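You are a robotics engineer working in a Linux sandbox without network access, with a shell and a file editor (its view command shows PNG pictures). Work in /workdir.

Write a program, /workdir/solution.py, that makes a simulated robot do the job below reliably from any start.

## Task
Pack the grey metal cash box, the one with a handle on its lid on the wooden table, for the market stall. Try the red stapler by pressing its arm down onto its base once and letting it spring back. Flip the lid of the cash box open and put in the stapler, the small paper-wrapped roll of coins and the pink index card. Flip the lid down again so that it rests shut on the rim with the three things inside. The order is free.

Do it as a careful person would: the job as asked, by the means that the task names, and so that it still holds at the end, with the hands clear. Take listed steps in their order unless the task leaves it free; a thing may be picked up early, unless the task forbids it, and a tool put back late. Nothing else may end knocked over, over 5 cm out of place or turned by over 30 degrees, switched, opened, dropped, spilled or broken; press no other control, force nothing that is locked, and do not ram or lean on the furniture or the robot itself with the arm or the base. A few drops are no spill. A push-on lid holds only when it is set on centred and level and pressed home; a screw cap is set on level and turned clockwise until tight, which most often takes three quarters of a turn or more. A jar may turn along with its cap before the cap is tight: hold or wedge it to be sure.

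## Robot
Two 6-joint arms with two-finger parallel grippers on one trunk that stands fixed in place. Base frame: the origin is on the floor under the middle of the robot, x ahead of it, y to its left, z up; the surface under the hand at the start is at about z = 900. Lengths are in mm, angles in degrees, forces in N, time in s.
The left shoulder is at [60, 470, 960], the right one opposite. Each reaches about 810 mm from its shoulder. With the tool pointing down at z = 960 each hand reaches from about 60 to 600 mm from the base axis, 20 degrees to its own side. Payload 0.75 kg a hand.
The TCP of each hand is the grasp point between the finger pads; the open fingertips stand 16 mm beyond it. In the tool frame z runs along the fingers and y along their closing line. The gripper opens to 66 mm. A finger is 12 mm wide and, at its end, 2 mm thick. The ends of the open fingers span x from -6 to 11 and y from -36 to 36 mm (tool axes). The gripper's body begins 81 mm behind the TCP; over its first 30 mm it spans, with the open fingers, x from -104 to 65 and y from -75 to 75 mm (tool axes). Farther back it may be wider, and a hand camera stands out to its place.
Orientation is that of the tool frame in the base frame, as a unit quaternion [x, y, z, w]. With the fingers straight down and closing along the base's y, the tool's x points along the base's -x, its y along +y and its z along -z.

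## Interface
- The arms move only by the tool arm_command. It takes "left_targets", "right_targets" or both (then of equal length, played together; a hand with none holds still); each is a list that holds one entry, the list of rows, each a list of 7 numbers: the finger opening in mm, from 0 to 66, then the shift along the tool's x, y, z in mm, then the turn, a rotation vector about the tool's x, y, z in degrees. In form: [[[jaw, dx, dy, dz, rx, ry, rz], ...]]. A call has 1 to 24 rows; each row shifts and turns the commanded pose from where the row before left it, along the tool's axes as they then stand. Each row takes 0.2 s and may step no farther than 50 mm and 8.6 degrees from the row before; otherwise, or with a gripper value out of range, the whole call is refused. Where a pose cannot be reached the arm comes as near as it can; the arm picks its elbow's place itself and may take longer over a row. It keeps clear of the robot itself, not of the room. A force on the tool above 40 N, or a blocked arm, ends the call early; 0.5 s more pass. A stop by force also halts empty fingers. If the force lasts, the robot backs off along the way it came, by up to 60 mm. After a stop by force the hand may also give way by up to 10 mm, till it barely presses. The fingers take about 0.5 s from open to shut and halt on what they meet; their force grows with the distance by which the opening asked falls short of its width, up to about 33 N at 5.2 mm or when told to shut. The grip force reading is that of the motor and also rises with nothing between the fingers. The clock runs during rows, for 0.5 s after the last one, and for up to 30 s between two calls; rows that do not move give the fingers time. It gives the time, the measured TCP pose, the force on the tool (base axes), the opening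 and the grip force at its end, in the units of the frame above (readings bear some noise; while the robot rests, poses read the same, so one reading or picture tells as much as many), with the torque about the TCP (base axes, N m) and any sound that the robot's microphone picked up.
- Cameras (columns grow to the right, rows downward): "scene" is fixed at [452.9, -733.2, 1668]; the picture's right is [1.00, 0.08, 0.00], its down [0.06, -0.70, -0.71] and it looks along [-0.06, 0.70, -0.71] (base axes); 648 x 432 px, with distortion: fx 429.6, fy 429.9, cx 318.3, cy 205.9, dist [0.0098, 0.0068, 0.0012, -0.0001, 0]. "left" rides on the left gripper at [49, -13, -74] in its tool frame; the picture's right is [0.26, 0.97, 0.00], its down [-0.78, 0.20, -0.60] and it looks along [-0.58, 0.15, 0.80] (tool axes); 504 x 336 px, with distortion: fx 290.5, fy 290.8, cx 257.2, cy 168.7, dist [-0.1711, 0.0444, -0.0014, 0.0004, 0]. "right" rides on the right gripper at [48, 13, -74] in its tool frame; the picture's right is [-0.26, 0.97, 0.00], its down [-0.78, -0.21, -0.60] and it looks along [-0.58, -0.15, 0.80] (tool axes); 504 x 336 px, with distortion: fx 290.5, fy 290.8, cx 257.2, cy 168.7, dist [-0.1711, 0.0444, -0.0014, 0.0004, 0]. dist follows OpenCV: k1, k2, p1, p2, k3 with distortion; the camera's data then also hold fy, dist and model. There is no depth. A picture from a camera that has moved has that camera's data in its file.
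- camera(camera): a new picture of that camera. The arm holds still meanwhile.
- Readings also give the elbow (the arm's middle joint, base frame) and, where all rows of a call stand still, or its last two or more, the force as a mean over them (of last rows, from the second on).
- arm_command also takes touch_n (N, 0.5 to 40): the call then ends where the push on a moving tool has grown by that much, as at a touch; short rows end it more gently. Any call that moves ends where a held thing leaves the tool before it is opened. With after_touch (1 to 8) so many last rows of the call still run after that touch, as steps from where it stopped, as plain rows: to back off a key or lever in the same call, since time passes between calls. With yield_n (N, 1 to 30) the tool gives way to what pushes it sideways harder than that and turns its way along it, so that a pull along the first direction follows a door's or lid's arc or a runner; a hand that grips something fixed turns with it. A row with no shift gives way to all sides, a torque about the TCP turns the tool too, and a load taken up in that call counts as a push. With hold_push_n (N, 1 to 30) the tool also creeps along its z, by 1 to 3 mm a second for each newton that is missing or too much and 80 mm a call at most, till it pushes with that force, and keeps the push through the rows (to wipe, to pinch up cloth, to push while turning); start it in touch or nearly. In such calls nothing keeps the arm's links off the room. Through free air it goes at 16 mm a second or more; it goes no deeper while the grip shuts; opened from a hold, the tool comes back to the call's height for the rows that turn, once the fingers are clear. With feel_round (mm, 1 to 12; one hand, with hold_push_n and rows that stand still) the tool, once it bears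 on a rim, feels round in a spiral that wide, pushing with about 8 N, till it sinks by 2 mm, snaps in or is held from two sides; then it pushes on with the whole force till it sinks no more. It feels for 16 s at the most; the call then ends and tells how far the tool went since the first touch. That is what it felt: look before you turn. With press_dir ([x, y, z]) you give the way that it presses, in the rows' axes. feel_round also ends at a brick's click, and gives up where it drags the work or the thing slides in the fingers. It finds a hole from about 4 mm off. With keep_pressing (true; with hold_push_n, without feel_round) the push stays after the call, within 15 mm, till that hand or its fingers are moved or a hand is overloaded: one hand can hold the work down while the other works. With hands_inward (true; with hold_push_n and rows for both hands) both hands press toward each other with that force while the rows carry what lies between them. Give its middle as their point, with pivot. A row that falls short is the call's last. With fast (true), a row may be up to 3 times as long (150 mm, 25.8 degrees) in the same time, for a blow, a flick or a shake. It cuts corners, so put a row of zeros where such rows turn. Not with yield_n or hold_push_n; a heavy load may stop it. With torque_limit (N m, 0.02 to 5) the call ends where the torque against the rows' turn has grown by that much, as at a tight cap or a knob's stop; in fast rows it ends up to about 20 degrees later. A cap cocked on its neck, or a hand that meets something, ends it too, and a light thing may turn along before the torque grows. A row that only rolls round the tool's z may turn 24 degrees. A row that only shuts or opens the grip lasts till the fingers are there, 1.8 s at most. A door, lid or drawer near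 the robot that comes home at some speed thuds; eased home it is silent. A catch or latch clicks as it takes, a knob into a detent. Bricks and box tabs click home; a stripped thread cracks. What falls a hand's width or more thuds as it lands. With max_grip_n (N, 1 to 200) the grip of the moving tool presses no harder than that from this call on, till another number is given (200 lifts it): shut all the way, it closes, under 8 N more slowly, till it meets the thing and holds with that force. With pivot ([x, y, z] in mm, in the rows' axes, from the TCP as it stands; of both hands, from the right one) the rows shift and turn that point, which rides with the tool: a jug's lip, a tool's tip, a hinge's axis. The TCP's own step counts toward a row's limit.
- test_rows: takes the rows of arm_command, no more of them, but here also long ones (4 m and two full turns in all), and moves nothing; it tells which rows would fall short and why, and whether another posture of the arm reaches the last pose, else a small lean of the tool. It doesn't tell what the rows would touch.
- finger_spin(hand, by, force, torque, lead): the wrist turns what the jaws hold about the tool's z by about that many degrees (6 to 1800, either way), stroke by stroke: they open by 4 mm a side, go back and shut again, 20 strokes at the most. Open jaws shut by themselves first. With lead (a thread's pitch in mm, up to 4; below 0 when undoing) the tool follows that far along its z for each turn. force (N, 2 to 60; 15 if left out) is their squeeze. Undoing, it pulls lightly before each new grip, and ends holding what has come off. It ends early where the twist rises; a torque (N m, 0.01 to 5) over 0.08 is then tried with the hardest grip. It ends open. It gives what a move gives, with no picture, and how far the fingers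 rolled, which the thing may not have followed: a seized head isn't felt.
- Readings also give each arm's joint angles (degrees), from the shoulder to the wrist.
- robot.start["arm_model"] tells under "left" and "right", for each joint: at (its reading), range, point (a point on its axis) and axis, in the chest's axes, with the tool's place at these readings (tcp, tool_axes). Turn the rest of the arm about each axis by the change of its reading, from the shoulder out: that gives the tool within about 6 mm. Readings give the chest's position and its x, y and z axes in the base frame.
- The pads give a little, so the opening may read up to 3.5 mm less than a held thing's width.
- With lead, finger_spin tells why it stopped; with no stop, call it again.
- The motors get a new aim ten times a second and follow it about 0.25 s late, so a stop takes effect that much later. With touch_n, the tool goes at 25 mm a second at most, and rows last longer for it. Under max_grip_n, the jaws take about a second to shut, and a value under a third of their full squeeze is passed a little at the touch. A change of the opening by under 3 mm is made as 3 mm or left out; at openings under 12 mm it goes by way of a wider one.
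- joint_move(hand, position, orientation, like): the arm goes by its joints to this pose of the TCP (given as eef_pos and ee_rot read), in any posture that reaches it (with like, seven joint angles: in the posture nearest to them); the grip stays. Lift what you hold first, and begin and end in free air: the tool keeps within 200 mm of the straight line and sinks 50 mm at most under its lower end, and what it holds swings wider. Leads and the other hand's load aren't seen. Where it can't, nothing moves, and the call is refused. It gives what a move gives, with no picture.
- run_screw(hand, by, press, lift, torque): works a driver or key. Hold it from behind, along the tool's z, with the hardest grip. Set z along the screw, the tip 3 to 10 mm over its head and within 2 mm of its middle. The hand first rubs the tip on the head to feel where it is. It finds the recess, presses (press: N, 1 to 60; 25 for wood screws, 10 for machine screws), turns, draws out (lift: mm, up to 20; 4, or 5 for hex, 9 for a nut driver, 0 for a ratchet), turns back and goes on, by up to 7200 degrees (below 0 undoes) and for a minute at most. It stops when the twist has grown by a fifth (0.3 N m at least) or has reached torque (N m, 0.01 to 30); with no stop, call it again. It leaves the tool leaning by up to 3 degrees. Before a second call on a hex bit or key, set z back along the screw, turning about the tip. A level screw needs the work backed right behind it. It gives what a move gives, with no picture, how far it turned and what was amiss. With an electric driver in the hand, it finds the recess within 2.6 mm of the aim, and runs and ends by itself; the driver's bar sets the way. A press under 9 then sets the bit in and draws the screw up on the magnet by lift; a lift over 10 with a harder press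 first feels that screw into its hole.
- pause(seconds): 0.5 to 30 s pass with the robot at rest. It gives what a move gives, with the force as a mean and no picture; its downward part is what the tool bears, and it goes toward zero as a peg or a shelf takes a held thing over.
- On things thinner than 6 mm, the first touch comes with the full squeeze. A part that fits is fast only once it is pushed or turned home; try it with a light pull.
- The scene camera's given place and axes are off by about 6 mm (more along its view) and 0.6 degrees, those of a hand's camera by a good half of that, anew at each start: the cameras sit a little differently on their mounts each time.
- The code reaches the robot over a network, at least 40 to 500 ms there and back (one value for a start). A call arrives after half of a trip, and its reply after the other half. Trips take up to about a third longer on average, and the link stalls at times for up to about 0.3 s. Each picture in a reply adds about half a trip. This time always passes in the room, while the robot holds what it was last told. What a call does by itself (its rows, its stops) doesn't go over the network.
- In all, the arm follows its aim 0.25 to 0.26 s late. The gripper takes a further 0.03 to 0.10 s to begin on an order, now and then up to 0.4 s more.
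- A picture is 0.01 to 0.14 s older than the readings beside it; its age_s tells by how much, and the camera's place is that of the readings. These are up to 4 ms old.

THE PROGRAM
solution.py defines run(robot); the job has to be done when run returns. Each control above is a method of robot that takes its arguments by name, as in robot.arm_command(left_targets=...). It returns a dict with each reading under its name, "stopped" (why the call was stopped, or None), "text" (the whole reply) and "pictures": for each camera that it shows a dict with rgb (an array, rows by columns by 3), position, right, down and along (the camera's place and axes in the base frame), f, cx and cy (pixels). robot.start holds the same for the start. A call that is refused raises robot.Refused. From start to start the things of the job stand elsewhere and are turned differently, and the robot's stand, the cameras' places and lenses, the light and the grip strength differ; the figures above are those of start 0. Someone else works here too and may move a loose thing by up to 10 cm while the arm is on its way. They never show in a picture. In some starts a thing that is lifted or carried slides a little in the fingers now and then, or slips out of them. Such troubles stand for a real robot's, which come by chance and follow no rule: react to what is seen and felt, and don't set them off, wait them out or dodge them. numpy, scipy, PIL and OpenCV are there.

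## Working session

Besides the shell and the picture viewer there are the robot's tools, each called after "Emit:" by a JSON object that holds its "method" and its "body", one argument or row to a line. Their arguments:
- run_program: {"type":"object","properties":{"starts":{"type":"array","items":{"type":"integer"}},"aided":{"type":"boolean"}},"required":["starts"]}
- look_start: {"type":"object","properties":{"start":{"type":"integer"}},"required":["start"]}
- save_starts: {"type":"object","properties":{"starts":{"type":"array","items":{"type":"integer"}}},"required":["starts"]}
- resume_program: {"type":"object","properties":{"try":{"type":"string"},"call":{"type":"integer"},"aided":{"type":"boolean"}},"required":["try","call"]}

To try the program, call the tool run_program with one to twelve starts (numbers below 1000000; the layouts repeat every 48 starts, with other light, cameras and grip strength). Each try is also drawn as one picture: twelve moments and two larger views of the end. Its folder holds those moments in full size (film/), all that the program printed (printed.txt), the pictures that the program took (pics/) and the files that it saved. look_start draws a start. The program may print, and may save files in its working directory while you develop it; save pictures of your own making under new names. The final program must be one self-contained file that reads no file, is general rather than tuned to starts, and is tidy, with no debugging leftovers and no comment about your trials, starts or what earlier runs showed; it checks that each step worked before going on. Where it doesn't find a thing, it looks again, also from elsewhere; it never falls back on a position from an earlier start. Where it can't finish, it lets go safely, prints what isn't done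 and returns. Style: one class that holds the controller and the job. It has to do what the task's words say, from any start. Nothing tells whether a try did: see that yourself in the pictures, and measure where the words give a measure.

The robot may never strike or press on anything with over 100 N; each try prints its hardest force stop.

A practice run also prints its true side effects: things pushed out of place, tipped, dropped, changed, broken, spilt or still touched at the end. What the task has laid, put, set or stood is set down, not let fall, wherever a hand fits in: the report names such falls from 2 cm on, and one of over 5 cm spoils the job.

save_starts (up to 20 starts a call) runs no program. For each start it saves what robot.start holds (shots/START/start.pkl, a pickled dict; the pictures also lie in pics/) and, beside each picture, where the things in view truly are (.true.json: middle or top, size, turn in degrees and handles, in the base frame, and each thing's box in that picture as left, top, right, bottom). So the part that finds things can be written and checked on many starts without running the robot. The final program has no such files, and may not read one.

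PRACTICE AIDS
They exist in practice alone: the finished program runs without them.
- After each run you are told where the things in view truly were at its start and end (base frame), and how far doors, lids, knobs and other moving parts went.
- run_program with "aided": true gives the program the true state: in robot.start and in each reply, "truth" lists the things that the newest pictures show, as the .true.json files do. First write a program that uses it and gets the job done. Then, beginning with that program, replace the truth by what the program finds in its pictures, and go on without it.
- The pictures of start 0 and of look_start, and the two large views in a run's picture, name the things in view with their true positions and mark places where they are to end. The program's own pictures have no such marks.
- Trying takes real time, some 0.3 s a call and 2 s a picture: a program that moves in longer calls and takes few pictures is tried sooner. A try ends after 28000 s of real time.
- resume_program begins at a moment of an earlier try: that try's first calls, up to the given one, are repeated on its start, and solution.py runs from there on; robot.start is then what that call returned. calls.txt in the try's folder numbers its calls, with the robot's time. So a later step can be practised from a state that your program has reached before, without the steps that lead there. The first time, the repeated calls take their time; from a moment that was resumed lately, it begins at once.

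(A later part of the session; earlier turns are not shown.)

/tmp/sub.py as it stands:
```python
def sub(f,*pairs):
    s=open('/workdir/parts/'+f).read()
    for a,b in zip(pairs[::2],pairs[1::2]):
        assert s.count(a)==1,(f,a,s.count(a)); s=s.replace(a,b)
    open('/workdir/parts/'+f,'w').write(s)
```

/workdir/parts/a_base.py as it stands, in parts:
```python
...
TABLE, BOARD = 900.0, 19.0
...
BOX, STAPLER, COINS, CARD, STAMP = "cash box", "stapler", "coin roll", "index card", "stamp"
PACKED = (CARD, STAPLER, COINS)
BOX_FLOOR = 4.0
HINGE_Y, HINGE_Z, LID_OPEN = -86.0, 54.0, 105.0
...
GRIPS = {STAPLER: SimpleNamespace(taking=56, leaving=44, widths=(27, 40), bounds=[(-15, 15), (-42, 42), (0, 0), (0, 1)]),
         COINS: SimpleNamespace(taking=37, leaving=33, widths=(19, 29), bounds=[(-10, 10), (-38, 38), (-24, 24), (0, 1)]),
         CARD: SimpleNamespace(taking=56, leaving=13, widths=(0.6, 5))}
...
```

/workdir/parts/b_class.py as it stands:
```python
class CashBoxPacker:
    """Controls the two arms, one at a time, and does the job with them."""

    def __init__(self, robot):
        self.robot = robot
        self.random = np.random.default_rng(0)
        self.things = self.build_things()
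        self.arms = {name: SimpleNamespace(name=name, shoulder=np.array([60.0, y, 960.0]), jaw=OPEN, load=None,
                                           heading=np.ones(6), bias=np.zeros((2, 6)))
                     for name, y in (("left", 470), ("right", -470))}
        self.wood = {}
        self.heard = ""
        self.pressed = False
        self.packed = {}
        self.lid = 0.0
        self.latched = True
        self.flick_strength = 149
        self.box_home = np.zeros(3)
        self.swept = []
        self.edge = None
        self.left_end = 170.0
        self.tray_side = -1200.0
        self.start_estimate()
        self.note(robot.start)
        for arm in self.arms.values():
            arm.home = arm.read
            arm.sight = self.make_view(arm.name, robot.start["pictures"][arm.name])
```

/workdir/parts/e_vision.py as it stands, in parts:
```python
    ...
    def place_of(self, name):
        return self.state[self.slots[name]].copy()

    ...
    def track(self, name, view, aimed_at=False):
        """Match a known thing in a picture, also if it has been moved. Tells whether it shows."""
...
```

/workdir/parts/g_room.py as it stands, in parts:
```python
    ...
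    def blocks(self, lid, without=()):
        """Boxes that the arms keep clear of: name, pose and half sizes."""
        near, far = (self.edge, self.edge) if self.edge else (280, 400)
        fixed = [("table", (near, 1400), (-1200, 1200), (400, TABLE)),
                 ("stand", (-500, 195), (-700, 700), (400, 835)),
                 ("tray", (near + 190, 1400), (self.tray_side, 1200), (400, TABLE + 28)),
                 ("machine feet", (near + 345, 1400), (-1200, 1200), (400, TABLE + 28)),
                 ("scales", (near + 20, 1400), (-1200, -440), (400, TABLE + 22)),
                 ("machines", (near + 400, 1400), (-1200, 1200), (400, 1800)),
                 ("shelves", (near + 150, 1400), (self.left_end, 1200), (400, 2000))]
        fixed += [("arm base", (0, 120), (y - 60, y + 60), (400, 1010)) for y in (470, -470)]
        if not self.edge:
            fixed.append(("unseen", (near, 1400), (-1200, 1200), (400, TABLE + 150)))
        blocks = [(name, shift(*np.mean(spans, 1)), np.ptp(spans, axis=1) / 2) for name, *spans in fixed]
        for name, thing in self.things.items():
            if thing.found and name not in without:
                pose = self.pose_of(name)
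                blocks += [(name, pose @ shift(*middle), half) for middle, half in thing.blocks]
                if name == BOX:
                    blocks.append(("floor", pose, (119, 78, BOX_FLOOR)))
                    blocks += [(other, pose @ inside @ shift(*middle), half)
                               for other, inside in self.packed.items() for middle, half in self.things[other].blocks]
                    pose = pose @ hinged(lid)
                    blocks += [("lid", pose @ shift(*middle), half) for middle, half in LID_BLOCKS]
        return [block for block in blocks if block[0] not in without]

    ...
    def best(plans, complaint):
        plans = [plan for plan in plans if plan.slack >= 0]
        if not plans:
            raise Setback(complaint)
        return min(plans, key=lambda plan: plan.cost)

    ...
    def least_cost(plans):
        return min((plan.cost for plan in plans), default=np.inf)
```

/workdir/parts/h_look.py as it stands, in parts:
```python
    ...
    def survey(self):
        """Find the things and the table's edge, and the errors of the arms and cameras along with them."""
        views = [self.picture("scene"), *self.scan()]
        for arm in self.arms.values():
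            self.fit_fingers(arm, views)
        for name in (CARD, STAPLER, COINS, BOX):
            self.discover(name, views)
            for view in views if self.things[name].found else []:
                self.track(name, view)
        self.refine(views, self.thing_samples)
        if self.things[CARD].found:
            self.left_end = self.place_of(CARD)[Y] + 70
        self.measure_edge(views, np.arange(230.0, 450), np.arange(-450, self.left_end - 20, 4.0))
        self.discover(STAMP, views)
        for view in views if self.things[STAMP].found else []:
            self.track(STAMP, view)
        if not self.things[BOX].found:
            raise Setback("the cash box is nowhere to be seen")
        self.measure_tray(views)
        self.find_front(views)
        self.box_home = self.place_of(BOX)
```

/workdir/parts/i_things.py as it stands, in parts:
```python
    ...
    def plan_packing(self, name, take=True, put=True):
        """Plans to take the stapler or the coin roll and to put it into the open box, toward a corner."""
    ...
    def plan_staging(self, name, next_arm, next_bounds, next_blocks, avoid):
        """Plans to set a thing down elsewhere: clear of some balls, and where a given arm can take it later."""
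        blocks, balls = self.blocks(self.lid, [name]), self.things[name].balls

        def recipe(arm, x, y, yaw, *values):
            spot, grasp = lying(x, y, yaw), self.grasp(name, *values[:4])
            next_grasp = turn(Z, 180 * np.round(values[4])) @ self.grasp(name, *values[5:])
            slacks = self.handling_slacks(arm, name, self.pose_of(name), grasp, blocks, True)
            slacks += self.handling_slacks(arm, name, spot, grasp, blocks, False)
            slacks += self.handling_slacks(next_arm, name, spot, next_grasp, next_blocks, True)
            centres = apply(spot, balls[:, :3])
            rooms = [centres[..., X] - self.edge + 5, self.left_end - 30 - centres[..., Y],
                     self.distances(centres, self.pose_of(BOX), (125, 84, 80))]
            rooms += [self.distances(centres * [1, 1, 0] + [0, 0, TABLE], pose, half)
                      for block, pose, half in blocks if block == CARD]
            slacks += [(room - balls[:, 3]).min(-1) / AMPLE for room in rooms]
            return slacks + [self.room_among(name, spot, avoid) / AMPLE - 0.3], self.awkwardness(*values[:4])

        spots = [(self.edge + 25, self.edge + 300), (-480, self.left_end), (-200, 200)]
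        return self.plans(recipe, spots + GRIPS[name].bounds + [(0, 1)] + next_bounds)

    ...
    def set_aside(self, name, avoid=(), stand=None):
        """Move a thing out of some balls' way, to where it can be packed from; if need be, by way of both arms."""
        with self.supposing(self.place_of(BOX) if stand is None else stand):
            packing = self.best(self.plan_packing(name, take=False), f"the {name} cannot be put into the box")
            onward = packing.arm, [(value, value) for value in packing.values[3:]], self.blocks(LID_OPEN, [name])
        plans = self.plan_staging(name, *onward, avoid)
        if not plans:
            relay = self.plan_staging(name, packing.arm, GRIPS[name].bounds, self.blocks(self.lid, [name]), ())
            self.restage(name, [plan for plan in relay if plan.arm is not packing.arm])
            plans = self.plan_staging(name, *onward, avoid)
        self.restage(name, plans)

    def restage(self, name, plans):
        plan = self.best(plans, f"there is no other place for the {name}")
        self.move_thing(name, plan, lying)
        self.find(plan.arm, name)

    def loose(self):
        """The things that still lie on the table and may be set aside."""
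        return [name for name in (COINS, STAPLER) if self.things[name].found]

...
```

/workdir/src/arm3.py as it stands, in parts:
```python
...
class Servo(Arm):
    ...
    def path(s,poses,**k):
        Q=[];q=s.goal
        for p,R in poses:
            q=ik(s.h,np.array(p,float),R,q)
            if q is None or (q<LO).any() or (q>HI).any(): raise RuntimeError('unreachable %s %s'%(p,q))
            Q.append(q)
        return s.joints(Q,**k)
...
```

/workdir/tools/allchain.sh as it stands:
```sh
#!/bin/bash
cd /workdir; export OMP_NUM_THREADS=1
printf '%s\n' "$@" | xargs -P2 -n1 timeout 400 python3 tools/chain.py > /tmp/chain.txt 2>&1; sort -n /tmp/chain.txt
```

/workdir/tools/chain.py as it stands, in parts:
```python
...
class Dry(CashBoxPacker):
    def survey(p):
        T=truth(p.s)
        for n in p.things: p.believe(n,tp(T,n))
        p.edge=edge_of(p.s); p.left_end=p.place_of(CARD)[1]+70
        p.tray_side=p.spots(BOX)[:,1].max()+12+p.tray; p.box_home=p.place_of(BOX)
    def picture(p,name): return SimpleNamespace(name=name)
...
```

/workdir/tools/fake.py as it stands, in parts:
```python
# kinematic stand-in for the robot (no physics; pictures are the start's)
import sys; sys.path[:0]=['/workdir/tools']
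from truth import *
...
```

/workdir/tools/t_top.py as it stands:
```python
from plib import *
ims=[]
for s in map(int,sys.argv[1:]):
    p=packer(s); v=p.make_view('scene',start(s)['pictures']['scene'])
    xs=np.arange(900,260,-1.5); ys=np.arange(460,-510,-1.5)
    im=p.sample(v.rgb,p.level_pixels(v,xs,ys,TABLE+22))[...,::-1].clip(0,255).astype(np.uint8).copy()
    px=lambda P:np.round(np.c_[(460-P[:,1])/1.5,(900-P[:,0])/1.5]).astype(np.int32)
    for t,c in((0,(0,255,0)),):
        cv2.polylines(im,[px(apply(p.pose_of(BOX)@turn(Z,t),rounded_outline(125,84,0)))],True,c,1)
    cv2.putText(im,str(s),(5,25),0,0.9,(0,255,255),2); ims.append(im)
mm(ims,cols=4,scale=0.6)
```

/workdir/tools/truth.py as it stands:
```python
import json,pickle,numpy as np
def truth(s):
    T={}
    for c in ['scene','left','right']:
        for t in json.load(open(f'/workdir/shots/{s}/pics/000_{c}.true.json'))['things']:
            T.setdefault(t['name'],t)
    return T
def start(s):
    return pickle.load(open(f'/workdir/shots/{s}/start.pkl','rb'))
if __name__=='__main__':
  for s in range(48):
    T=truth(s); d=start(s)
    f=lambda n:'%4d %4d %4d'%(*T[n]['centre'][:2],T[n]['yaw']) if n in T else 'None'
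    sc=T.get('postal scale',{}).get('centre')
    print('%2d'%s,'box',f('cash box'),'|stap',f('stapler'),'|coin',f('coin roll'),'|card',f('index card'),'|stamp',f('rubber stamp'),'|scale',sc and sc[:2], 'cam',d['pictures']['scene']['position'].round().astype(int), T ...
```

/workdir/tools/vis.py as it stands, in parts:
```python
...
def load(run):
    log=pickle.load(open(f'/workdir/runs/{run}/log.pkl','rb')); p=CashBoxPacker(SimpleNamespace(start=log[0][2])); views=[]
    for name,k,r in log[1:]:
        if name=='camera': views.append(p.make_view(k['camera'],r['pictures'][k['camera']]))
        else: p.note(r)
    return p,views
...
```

View /workdir/view/v.png

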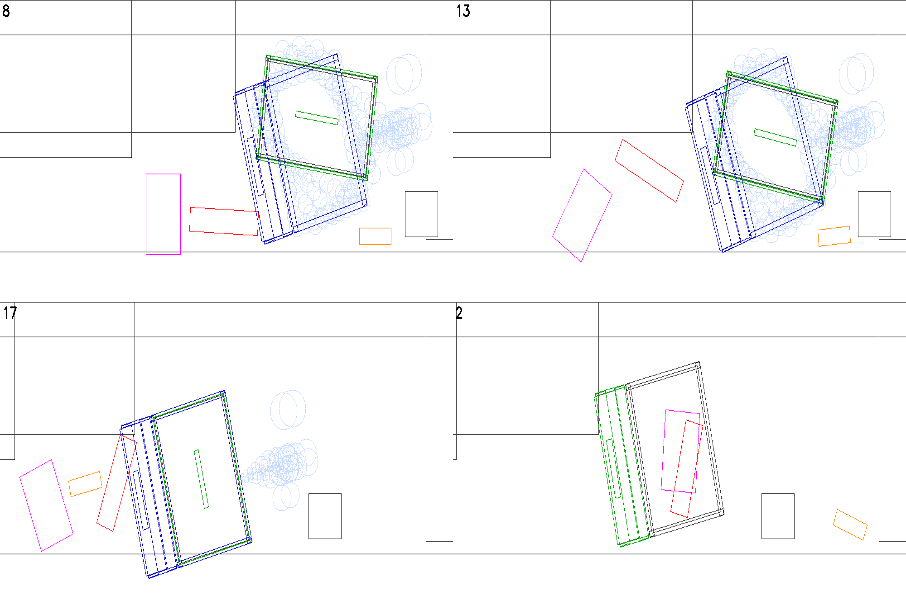

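```bash
cd /workdir && python3 - <<'EOF'
import sys; sys.path.insert(0,'tools')
from truth import *
from collections import Counter
c=Counter()
for s in range(48):
    T=truth(s); c.update(T.keys())
    st=T['rubber stamp']['centre']; e=st[0]-60
    o=[(n[:12],int(t['centre'][0]-e),int(t['centre'][1]-st[1]),int(t['centre'][1]),[int(v) for v in t['size'][:3]]) for n,t in T.items() if n in('postal scale','badge press')]
    if s%3==0 or any(x[0]=='postal scale' for x in o): print(s,int(st[1]),o)
print(c)
EOF
OMP_NUM_THREADS=1 python3 tools/t_top.py 8 13 17 2 18 22 29 41
```

```text
0 -480 [('postal scale', 130, -230, -710, [170, 220, 18])]
1 -281 [('postal scale', 130, -329, -610, [170, 220, 18])]
2 -217 [('postal scale', 130, -343, -560, [170, 220, 18])]
3 -330 [('postal scale', 130, -230, -560, [170, 220, 18])]
4 -380 [('postal scale', 130, -230, -610, [170, 220, 18])]
5 -382 [('postal scale', 130, -328, -710, [170, 220, 18])]
6 -380 [('postal scale', 130, -230, -610, [170, 220, 18])]
7 -430 [('postal scale', 130, -230, -660, [170, 220, 18])]
8 -430 [('postal scale', 130, -230, -660, [170, 220, 18])]
9 -380 [('postal scale', 130, -230, -610, [170, 220, 18])]
10 -380 [('postal scale', 130, -230, -610, [170, 220, 18])]
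11 -430 [('postal scale', 130, -230, -660, [170, 220, 18])]
12 -380 [('postal scale', 130, -330, -710, [170, 220, 18])]
13 -430 [('postal scale', 130, -230, -660, [170, 220, 18])]
14 -430 [('postal scale', 130, -230, -660, [170, 220, 18])]
15 -384 [('postal scale', 130, -326, -710, [170, 220, 18])]
16 -478 [('postal scale', 130, -332, -810, [170, 220, 18])]
17 -217 [('postal scale', 130, -343, -560, [170, 220, 18])]
18 -212 [('postal scale', 130, -348, -560, [170, 220, 18])]
19 -380 [('postal scale', 130, -230, -610, [170, 220, 18])]
20 -274 [('postal scale', 130, -336, -610, [170, 220, 18])]
21 -481 [('postal scale', 130, -329, -810, [170, 220, 18])]
24 -330 [('postal scale', 130, -230, -560, [170, 220, 18])]
26 -380 [('postal scale', 130, -230, -610, [170, 220, 18])]
27 -331 [('postal scale', 130, -329, -660, [170, 220, 18])]
28 -316 [('postal scale', 130, -344, -660, [170, 220, 18])]
29 -271 [('postal scale', 130, -339, -610, [170, 220, 18])]
30 -430 [('postal scale', 130, -230, -660, [170, 220, 18])]
31 -380 [('postal scale', 130, -230, -610, [170, 220, 18])]
32 -330 [('postal scale', 130, -230, -560, [170, 220, 18])]
33 -364 [('postal scale', 130, -346, -710, [170, 220, 18])]
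34 -380 [('postal scale', 130, -230, -610, [170, 220, 18])]
35 -424 [('postal scale', 130, -336, -760, [170, 220, 18])]
36 -273 [('postal scale', 130, -337, -610, [170, 220, 18])]
37 -380 [('postal scale', 130, -230, -610, [170, 220, 18])]
38 -386 [('postal scale', 130, -324, -710, [170, 220, 18])]
39 -235 [('postal scale', 130, -325, -560, [170, 220, 18])]
40 -270 [('postal scale', 130, -340, -610, [170, 220, 18])]
41 -272 [('postal scale', 130, -338, -610, [170, 220, 18])]
42 -280 [('postal scale', 130, -330, -610, [170, 220, 18])]
43 -377 [('postal scale', 130, -333, -710, [170, 220, 18])]
44 -382 [('postal scale', 130, -328, -710, [170, 220, 18])]
45 -377 [('postal scale', 130, -333, -710, [170, 220, 18])]
46 -278 [('postal scale', 130, -332, -610, [170, 220, 18])]
Counter({'stapler arm': 48, 'cash box lid': 48, 'stapler': 48, 'cash box': 48, 'coin roll': 48, 'index card': 48, 'rubber stamp': 48, 'postal scale': 44, 'postal scale tare button': 38, 'microwave door': 28, 'badge press ram': 14, 'outgoing parcel': 6, 'bulb box': 1})
```

View /workdir/view/v.png

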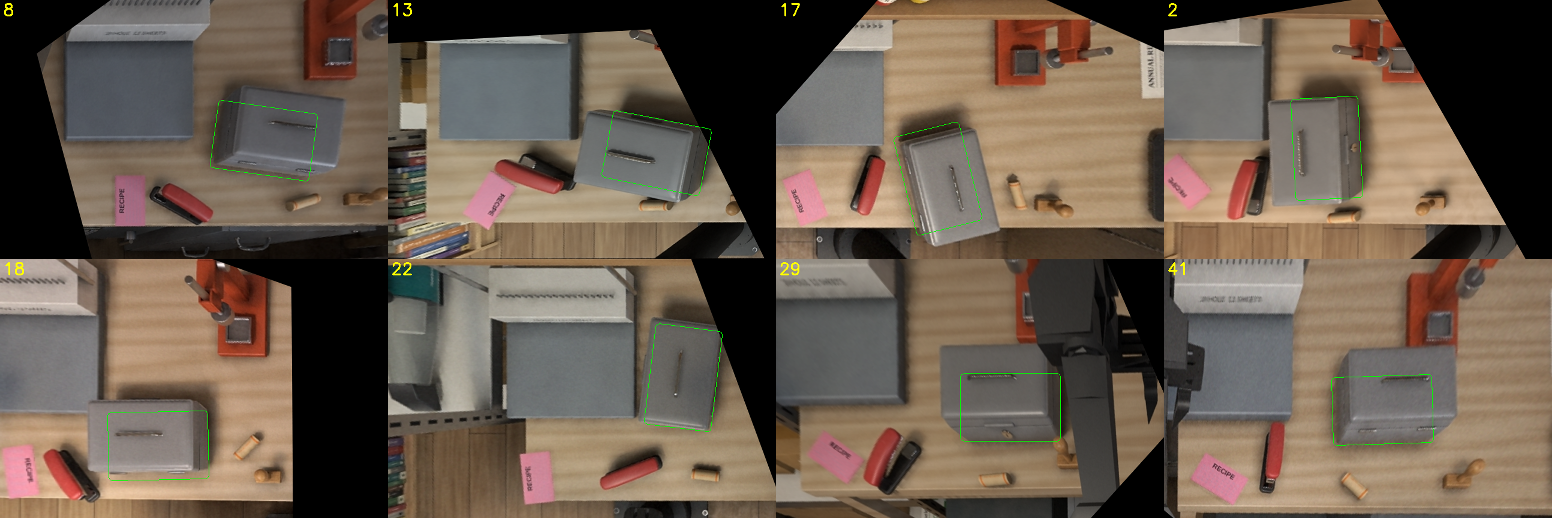

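```bash
cd /workdir && cat > /tmp/ed7.py <<'EOF'
import sys; sys.path.insert(0,'/workdir/tools')
from sub import sub
sub('a_base.py','PACKED = (CARD, STAPLER, COINS)','PACKED = (CARD, COINS, STAPLER)')
sub('b_class.py','''        self.left_end = 170.0
''','''        self.left_end, self.right_end = 170.0, -440.0
''')
sub('g_room.py','(-1200, -440), (400, TABLE + 22)','(-1200, self.right_end), (400, TABLE + 22)')
sub('h_look.py','''            self.track(STAMP, view)
''','''            self.track(STAMP, view)
            self.right_end = min(self.place_of(STAMP)[Y] - 105, -440)
''')
sub('i_things.py','''            packing = self.best(self.plan_packing(name, take=False), f"the {name} cannot be put into the box")
            onward = packing.arm, [(value, value) for value in packing.values[3:]], self.blocks(LID_OPEN, [name])
        plans = self.plan_staging(name, *onward, avoid)
        if not plans:
            relay = self.plan_staging(name, packing.arm, GRIPS[name].bounds, self.blocks(self.lid, [name]), ())
            self.restage(name, [plan for plan in relay if plan.arm is not packing.arm])
            plans = self.plan_staging(name, *onward, avoid)
        self.restage(name, plans)
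''','''            packings, later = self.plan_packing(name, take=False), self.blocks(LID_OPEN, [name])
        packer = self.best(packings, f"the {name} cannot be put into the box").arm

        def direct():
            for packing in packings:
                bounds = [(value, value) for value in packing.values[3:]]
                for plan in self.plan_staging(name, packing.arm, bounds, later, avoid):
                    plan.cost += packing.cost
                    yield plan

        plans = list(direct())
        if self.least_cost(plans) > 9:
            relay = self.plan_staging(name, packer, GRIPS[name].bounds, self.blocks(self.lid, [name]), ())
            if self.least_cost(relay) < self.least_cost(plans) - 6:
                self.restage(name, relay)
                plans = list(direct())
        self.restage(name, plans)
''','''for name in (COINS, STAPLER) if self.things''','''for name in (STAPLER, COINS) if self.things''','''(-480, self.left_end)''','''(self.right_end, self.left_end)''')
EOF
python3 /tmp/ed7.py; sed -i 's/p.box_home=p.place_of(BOX)$/p.box_home=p.place_of(BOX); p.right_end=min(p.place_of(STAMP)[1]-105,-440)/' tools/chain.py; tools/allchain.sh $(seq 0 47)
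```

```text
Still running in the background as job /tmp/bash_jobs.1000/18b7df233610 (pid 7236).
```

```bash
cat /tmp/bash_jobs.1000/18b7df233610/stdout | sed -E 's/ (lid|turn|stand):[lr][01]\.[0-9]//g; s/ put:[lr][0-9.]+//g; s/ press:[lr]0\.[0-9]//; s/ (drag|pinch|pull):[lr]0\.[0-9]//g'
```

```text
0 32s ASIDE(stap) stage:l1.7 MOVE(-80,-36,53) pack:r0.4 pack:r0.7 MOVE(74,39,-53)
1 46s ASIDE(stap) stage:l0.9 MOVE(-26,24,9) pack:r1.0 pack:l1.4 MOVE(26,-18,-9)
2 47s ASIDE(coin) stage:r1.2 MOVE(-26,-47,9) pack:r1.0 ASIDE(stap) <<there is no other place for the stapler.>> ASIDE(stap) <<there is no other place for the stapler.>>
3 27s ASIDE(stap) stage:l4.7 pack:r1.2 pack:r2.0
4 34s ASIDE(stap) stage:l1.3 MOVE(-70,-2,71) pack:r0.5 pack:r1.0 MOVE(64,2,-71)
5 35s turn:r3.0 ASIDE(stap) stage:l6.0 MOVE(-34,-4,-11) turn:r3.0 pack:r0.6 pack:r1.3 MOVE(28,5,11) turn:r3.0
6 29s ASIDE(stap) stage:l1.2 pack:r1.0 pack:r2.5
7 21s pack:r1.2 pack:r3.1
8 38s ASIDE(stap) stage:r1.3 ASIDE(coin) stage:r0.3 MOVE(-42,-2,-67) pack:r0.3 pack:r0.6 MOVE(43,-3,67)
9 14s <<the lid is out of reach.>> <<the lid is out of reach.>>
10 30s ASIDE(stap) stage:l1.0 pack:r0.5 pack:r1.1
11 19s pack:r0.4 pack:r0.9
12 52s ASIDE(stap) stage:l0.0 stage:r1.1 ASIDE(coin) stage:r0.3 MOVE(-35,-3,-60) pack:r0.3 pack:r0.6 MOVE(38,-2,60)
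13 41s ASIDE(stap) stage:r3.9 ASIDE(coin) stage:r0.5 MOVE(-18,1,-57) pack:r0.3 pack:r0.6 MOVE(20,-6,57)
14 38s press:l1.7 ASIDE(coin) stage:r0.8 MOVE(-80,-39,43) pack:r0.3 pack:r1.1 MOVE(75,43,-43)
15 28s pack:r0.3 pack:r1.4
16 29s MOVE(-71,-17,74) pack:r0.3 pack:r0.6 MOVE(65,18,-74)
17 43s ASIDE(stap) stage:l1.3 ASIDE(coin) stage:r1.9 pack:r1.2 pack:l4.1
18 56s ASIDE(coin) stage:r0.3 stage:l1.3 MOVE(0,0,79) pack:l0.4 pack:l0.7 MOVE(0,6,-79)
19 53s ASIDE(stap) stage:l0.0 stage:r1.3 ASIDE(coin) stage:r0.3 MOVE(-76,-2,-64) pack:r0.3 pack:r0.5 MOVE(79,-2,64)
20 37s ASIDE(coin) stage:r0.5 pack:r0.6 pack:l2.3
21 29s MOVE(-78,-32,60) pack:r0.3 pack:r0.7 MOVE(72,35,-60)
22 14s <<the lid is out of reach.>> <<the lid is out of reach.>>
23 10s <<the lid is out of reach.>> <<the lid is out of reach.>>
24 43s ASIDE(stap) stage:l8.0 ASIDE(stap) stage:l6.9 pack:r0.5 ASIDE(stap) <<there is no other place for the stapler.>> ASIDE(stap) <<there is no other place for the stapler.>>
25 45s ASIDE(stap) stage:l1.1 stage:r1.6 ASIDE(coin) stage:r0.4 MOVE(-59,-2,-70) pack:r0.4 pack:r0.7 MOVE(59,-3,70)
26 18s lid:r2.4 ASIDE(stap) stage:l1.9 lid:r2.4 pack:r1.6 pack:r2.7 pull:r4.3
27 22s ASIDE(stap) stage:l1.4 pack:r1.4 pack:r1.9 pull:r7.2
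28 35s ASIDE(stap) stage:l0.4 stage:r2.0 ASIDE(coin) stage:r0.6 pack:r0.6 pack:r1.5
29 27s ASIDE(stap) stage:l1.4 pack:r2.3 pack:r1.0
30 24s ASIDE(coin) stage:r0.3 MOVE(18,-40,53) pack:r0.3 pack:r1.3 MOVE(-23,44,-53)
31 38s ASIDE(stap) stage:r0.6 ASIDE(coin) stage:r0.3 MOVE(-65,-2,-61) pack:r0.3 pack:r0.5 MOVE(68,-2,61)
32 23s ASIDE(stap) stage:l1.0 drag:l2.3 pack:r0.9 pack:r2.1
33 22s pack:r1.0 pack:r2.6
34 17s pack:r0.7 pack:r1.4
35 26s ASIDE(stap) stage:l1.4 pack:r0.7 pack:r1.7
36 24s ASIDE(stap) stage:l0.9 pack:r0.6 pack:l2.6
37 28s stand:r2.1 ASIDE(stap) stage:r1.4 ASIDE(coin) stage:r0.3 MOVE(-80,0,-75) pack:r0.3 pack:r0.7 MOVE(81,-6,75)
38 22s ASIDE(stap) stage:l0.9 pack:r0.7 pack:r1.9
39 42s ASIDE(stap) stage:l0.0 <<there is no other place for the stapler.>> ASIDE(stap) stage:l0.0 <<there is no other place for the stapler.>>
40 22s pack:r0.6 pack:l2.2
41 51s ASIDE(stap) stage:l0.0 stage:r1.2 ASIDE(coin) stage:r0.4 MOVE(-68,4,-68) pack:r0.4 pack:r0.7 MOVE(70,-10,68)
42 28s ASIDE(stap) stage:l0.8 ASIDE(coin) stage:r1.9 drag:l2.3 pack:r1.6 pack:l1.1
43 23s pack:r0.4 pack:r1.3
44 25s ASIDE(stap) stage:l1.8 pack:r1.0 pack:r2.2 pull:r1.7
45 18s <<the lid is out of reach.>> <<the lid is out of reach.>>
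46 30s MOVE(-54,-18,59) pack:r0.8 pack:l1.5 MOVE(48,19,-59)
47 13s <<the lid is out of reach.>> <<the lid is out of reach.>>
```

```bash
cd /workdir && OMP_NUM_THREADS=1 python3 tools/t_top.py 9 22 23 45 47 39 24 5 26 27 44 33; python3 - <<'EOF'
import sys; sys.path.insert(0,'/workdir/tools')
from truth import *
for s in range(48):
    T=truth(s); e=T['rubber stamp']['centre'][0]-60; b=T['cash box']['centre']
    if 'badge press ram' in T: t=T['badge press ram']; print(s,t['centre'][0]-e,t['centre'][1],t['centre'][1]-b[1],t['centre'][1]-T['rubber stamp']['centre'][1],t['centre'][2],end=' | ')
EOF
```

```text
0 415.0 -410.0 -181.0 70.0 1046.0 | 4 415.0 -310.0 -202.0 70.0 1046.0 | 9 415.0 -310.0 -202.0 70.0 1046.0 | 10 415.0 -310.0 -172.0 70.0 1046.0 | 12 415.0 -310.0 -191.0 70.0 1046.0 | 15 415.0 -314.0 -67.0 70.0 1046.0 | 16 415.0 -408.0 -212.0 70.0 1046.0 | 19 415.0 -310.0 -142.0 70.0 1046.0 | 21 415.0 -411.0 -198.0 70.0 1046.0 | 31 415.0 -310.0 -176.0 70.0 1046.0 | 34 415.0 -310.0 -239.0 70.0 1046.0 | 37 415.0 -310.0 -180.0 70.0 1046.0 | 38 415.0 -316.0 -205.0 70.0 1046.0 | 45 415.0 -307.0 -196.0 70.0 1046.0 | 
```

View /workdir/view/v.png

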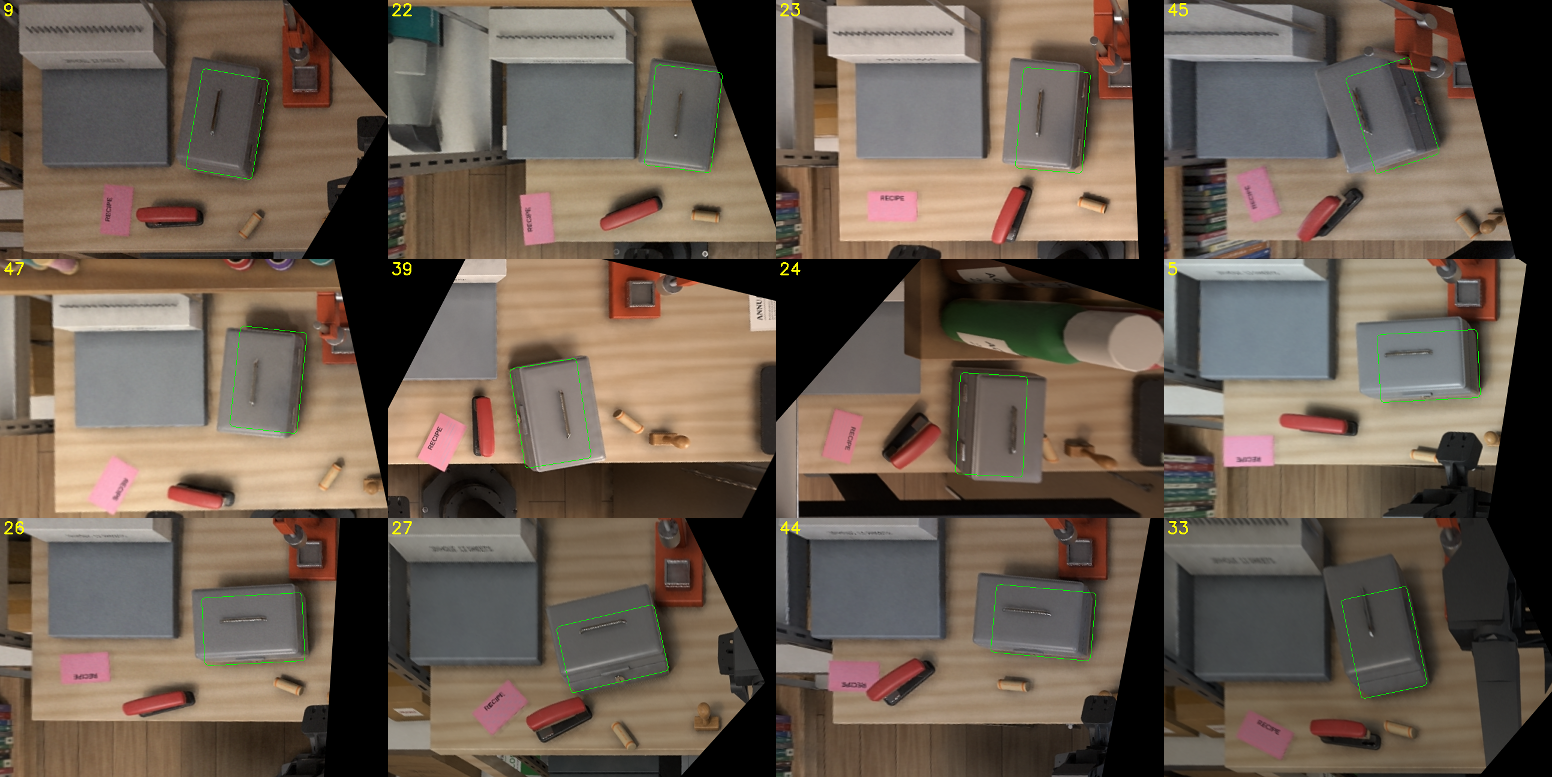

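```bash
cd /workdir && ls runs | tr '\n' ' ' | cut -c1-1500; cat > /tmp/pv.py <<'EOF'
import sys; sys.path.insert(0,'/workdir/tools')
from plib import *
ims=[]
for s in (0,22,12):
    p,views=load('013_start%d'%s)
    ims+=[cv2.resize(v.rgb[...,::-1].clip(0,255).astype(np.uint8),(504,336)) for v in views[2:6]]
mm(ims,cols=4,scale=0.8)
EOF
python3 /tmp/pv.py
```

```text
002_start1 005_start10 006_start3 007_start40 007_start6 008_start3 009_start3 010_start3 011_start3 012_start3 013_start0 013_start12 013_start17 013_start18 013_start22 013_start25 013_start35 013_start36 013_start38 013_start39 013_start44 013_start7 014_start13 014_start22 014_start7 014_start8 015_start10 015_start13 015_start16 015_start22 015_start29 015_start34 015_start40 015_start8 016_start13 017_start8 018_start22 019_start16 020_start34 021_start10 022_start10 022_start11 022_start15 022_start24 022_start34 022_start43 023_start15 024_start15 025_start15 026_start16 027_start120 027_start168 027_start216 027_start264 027_start312 027_start360 027_start408 027_start456 027_start504 027_start72 028_start504 029_start19 029_start22 029_start25 029_start9 030_start22 031_start9 032_start9 033_start504 034_start504 035_start504 
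```

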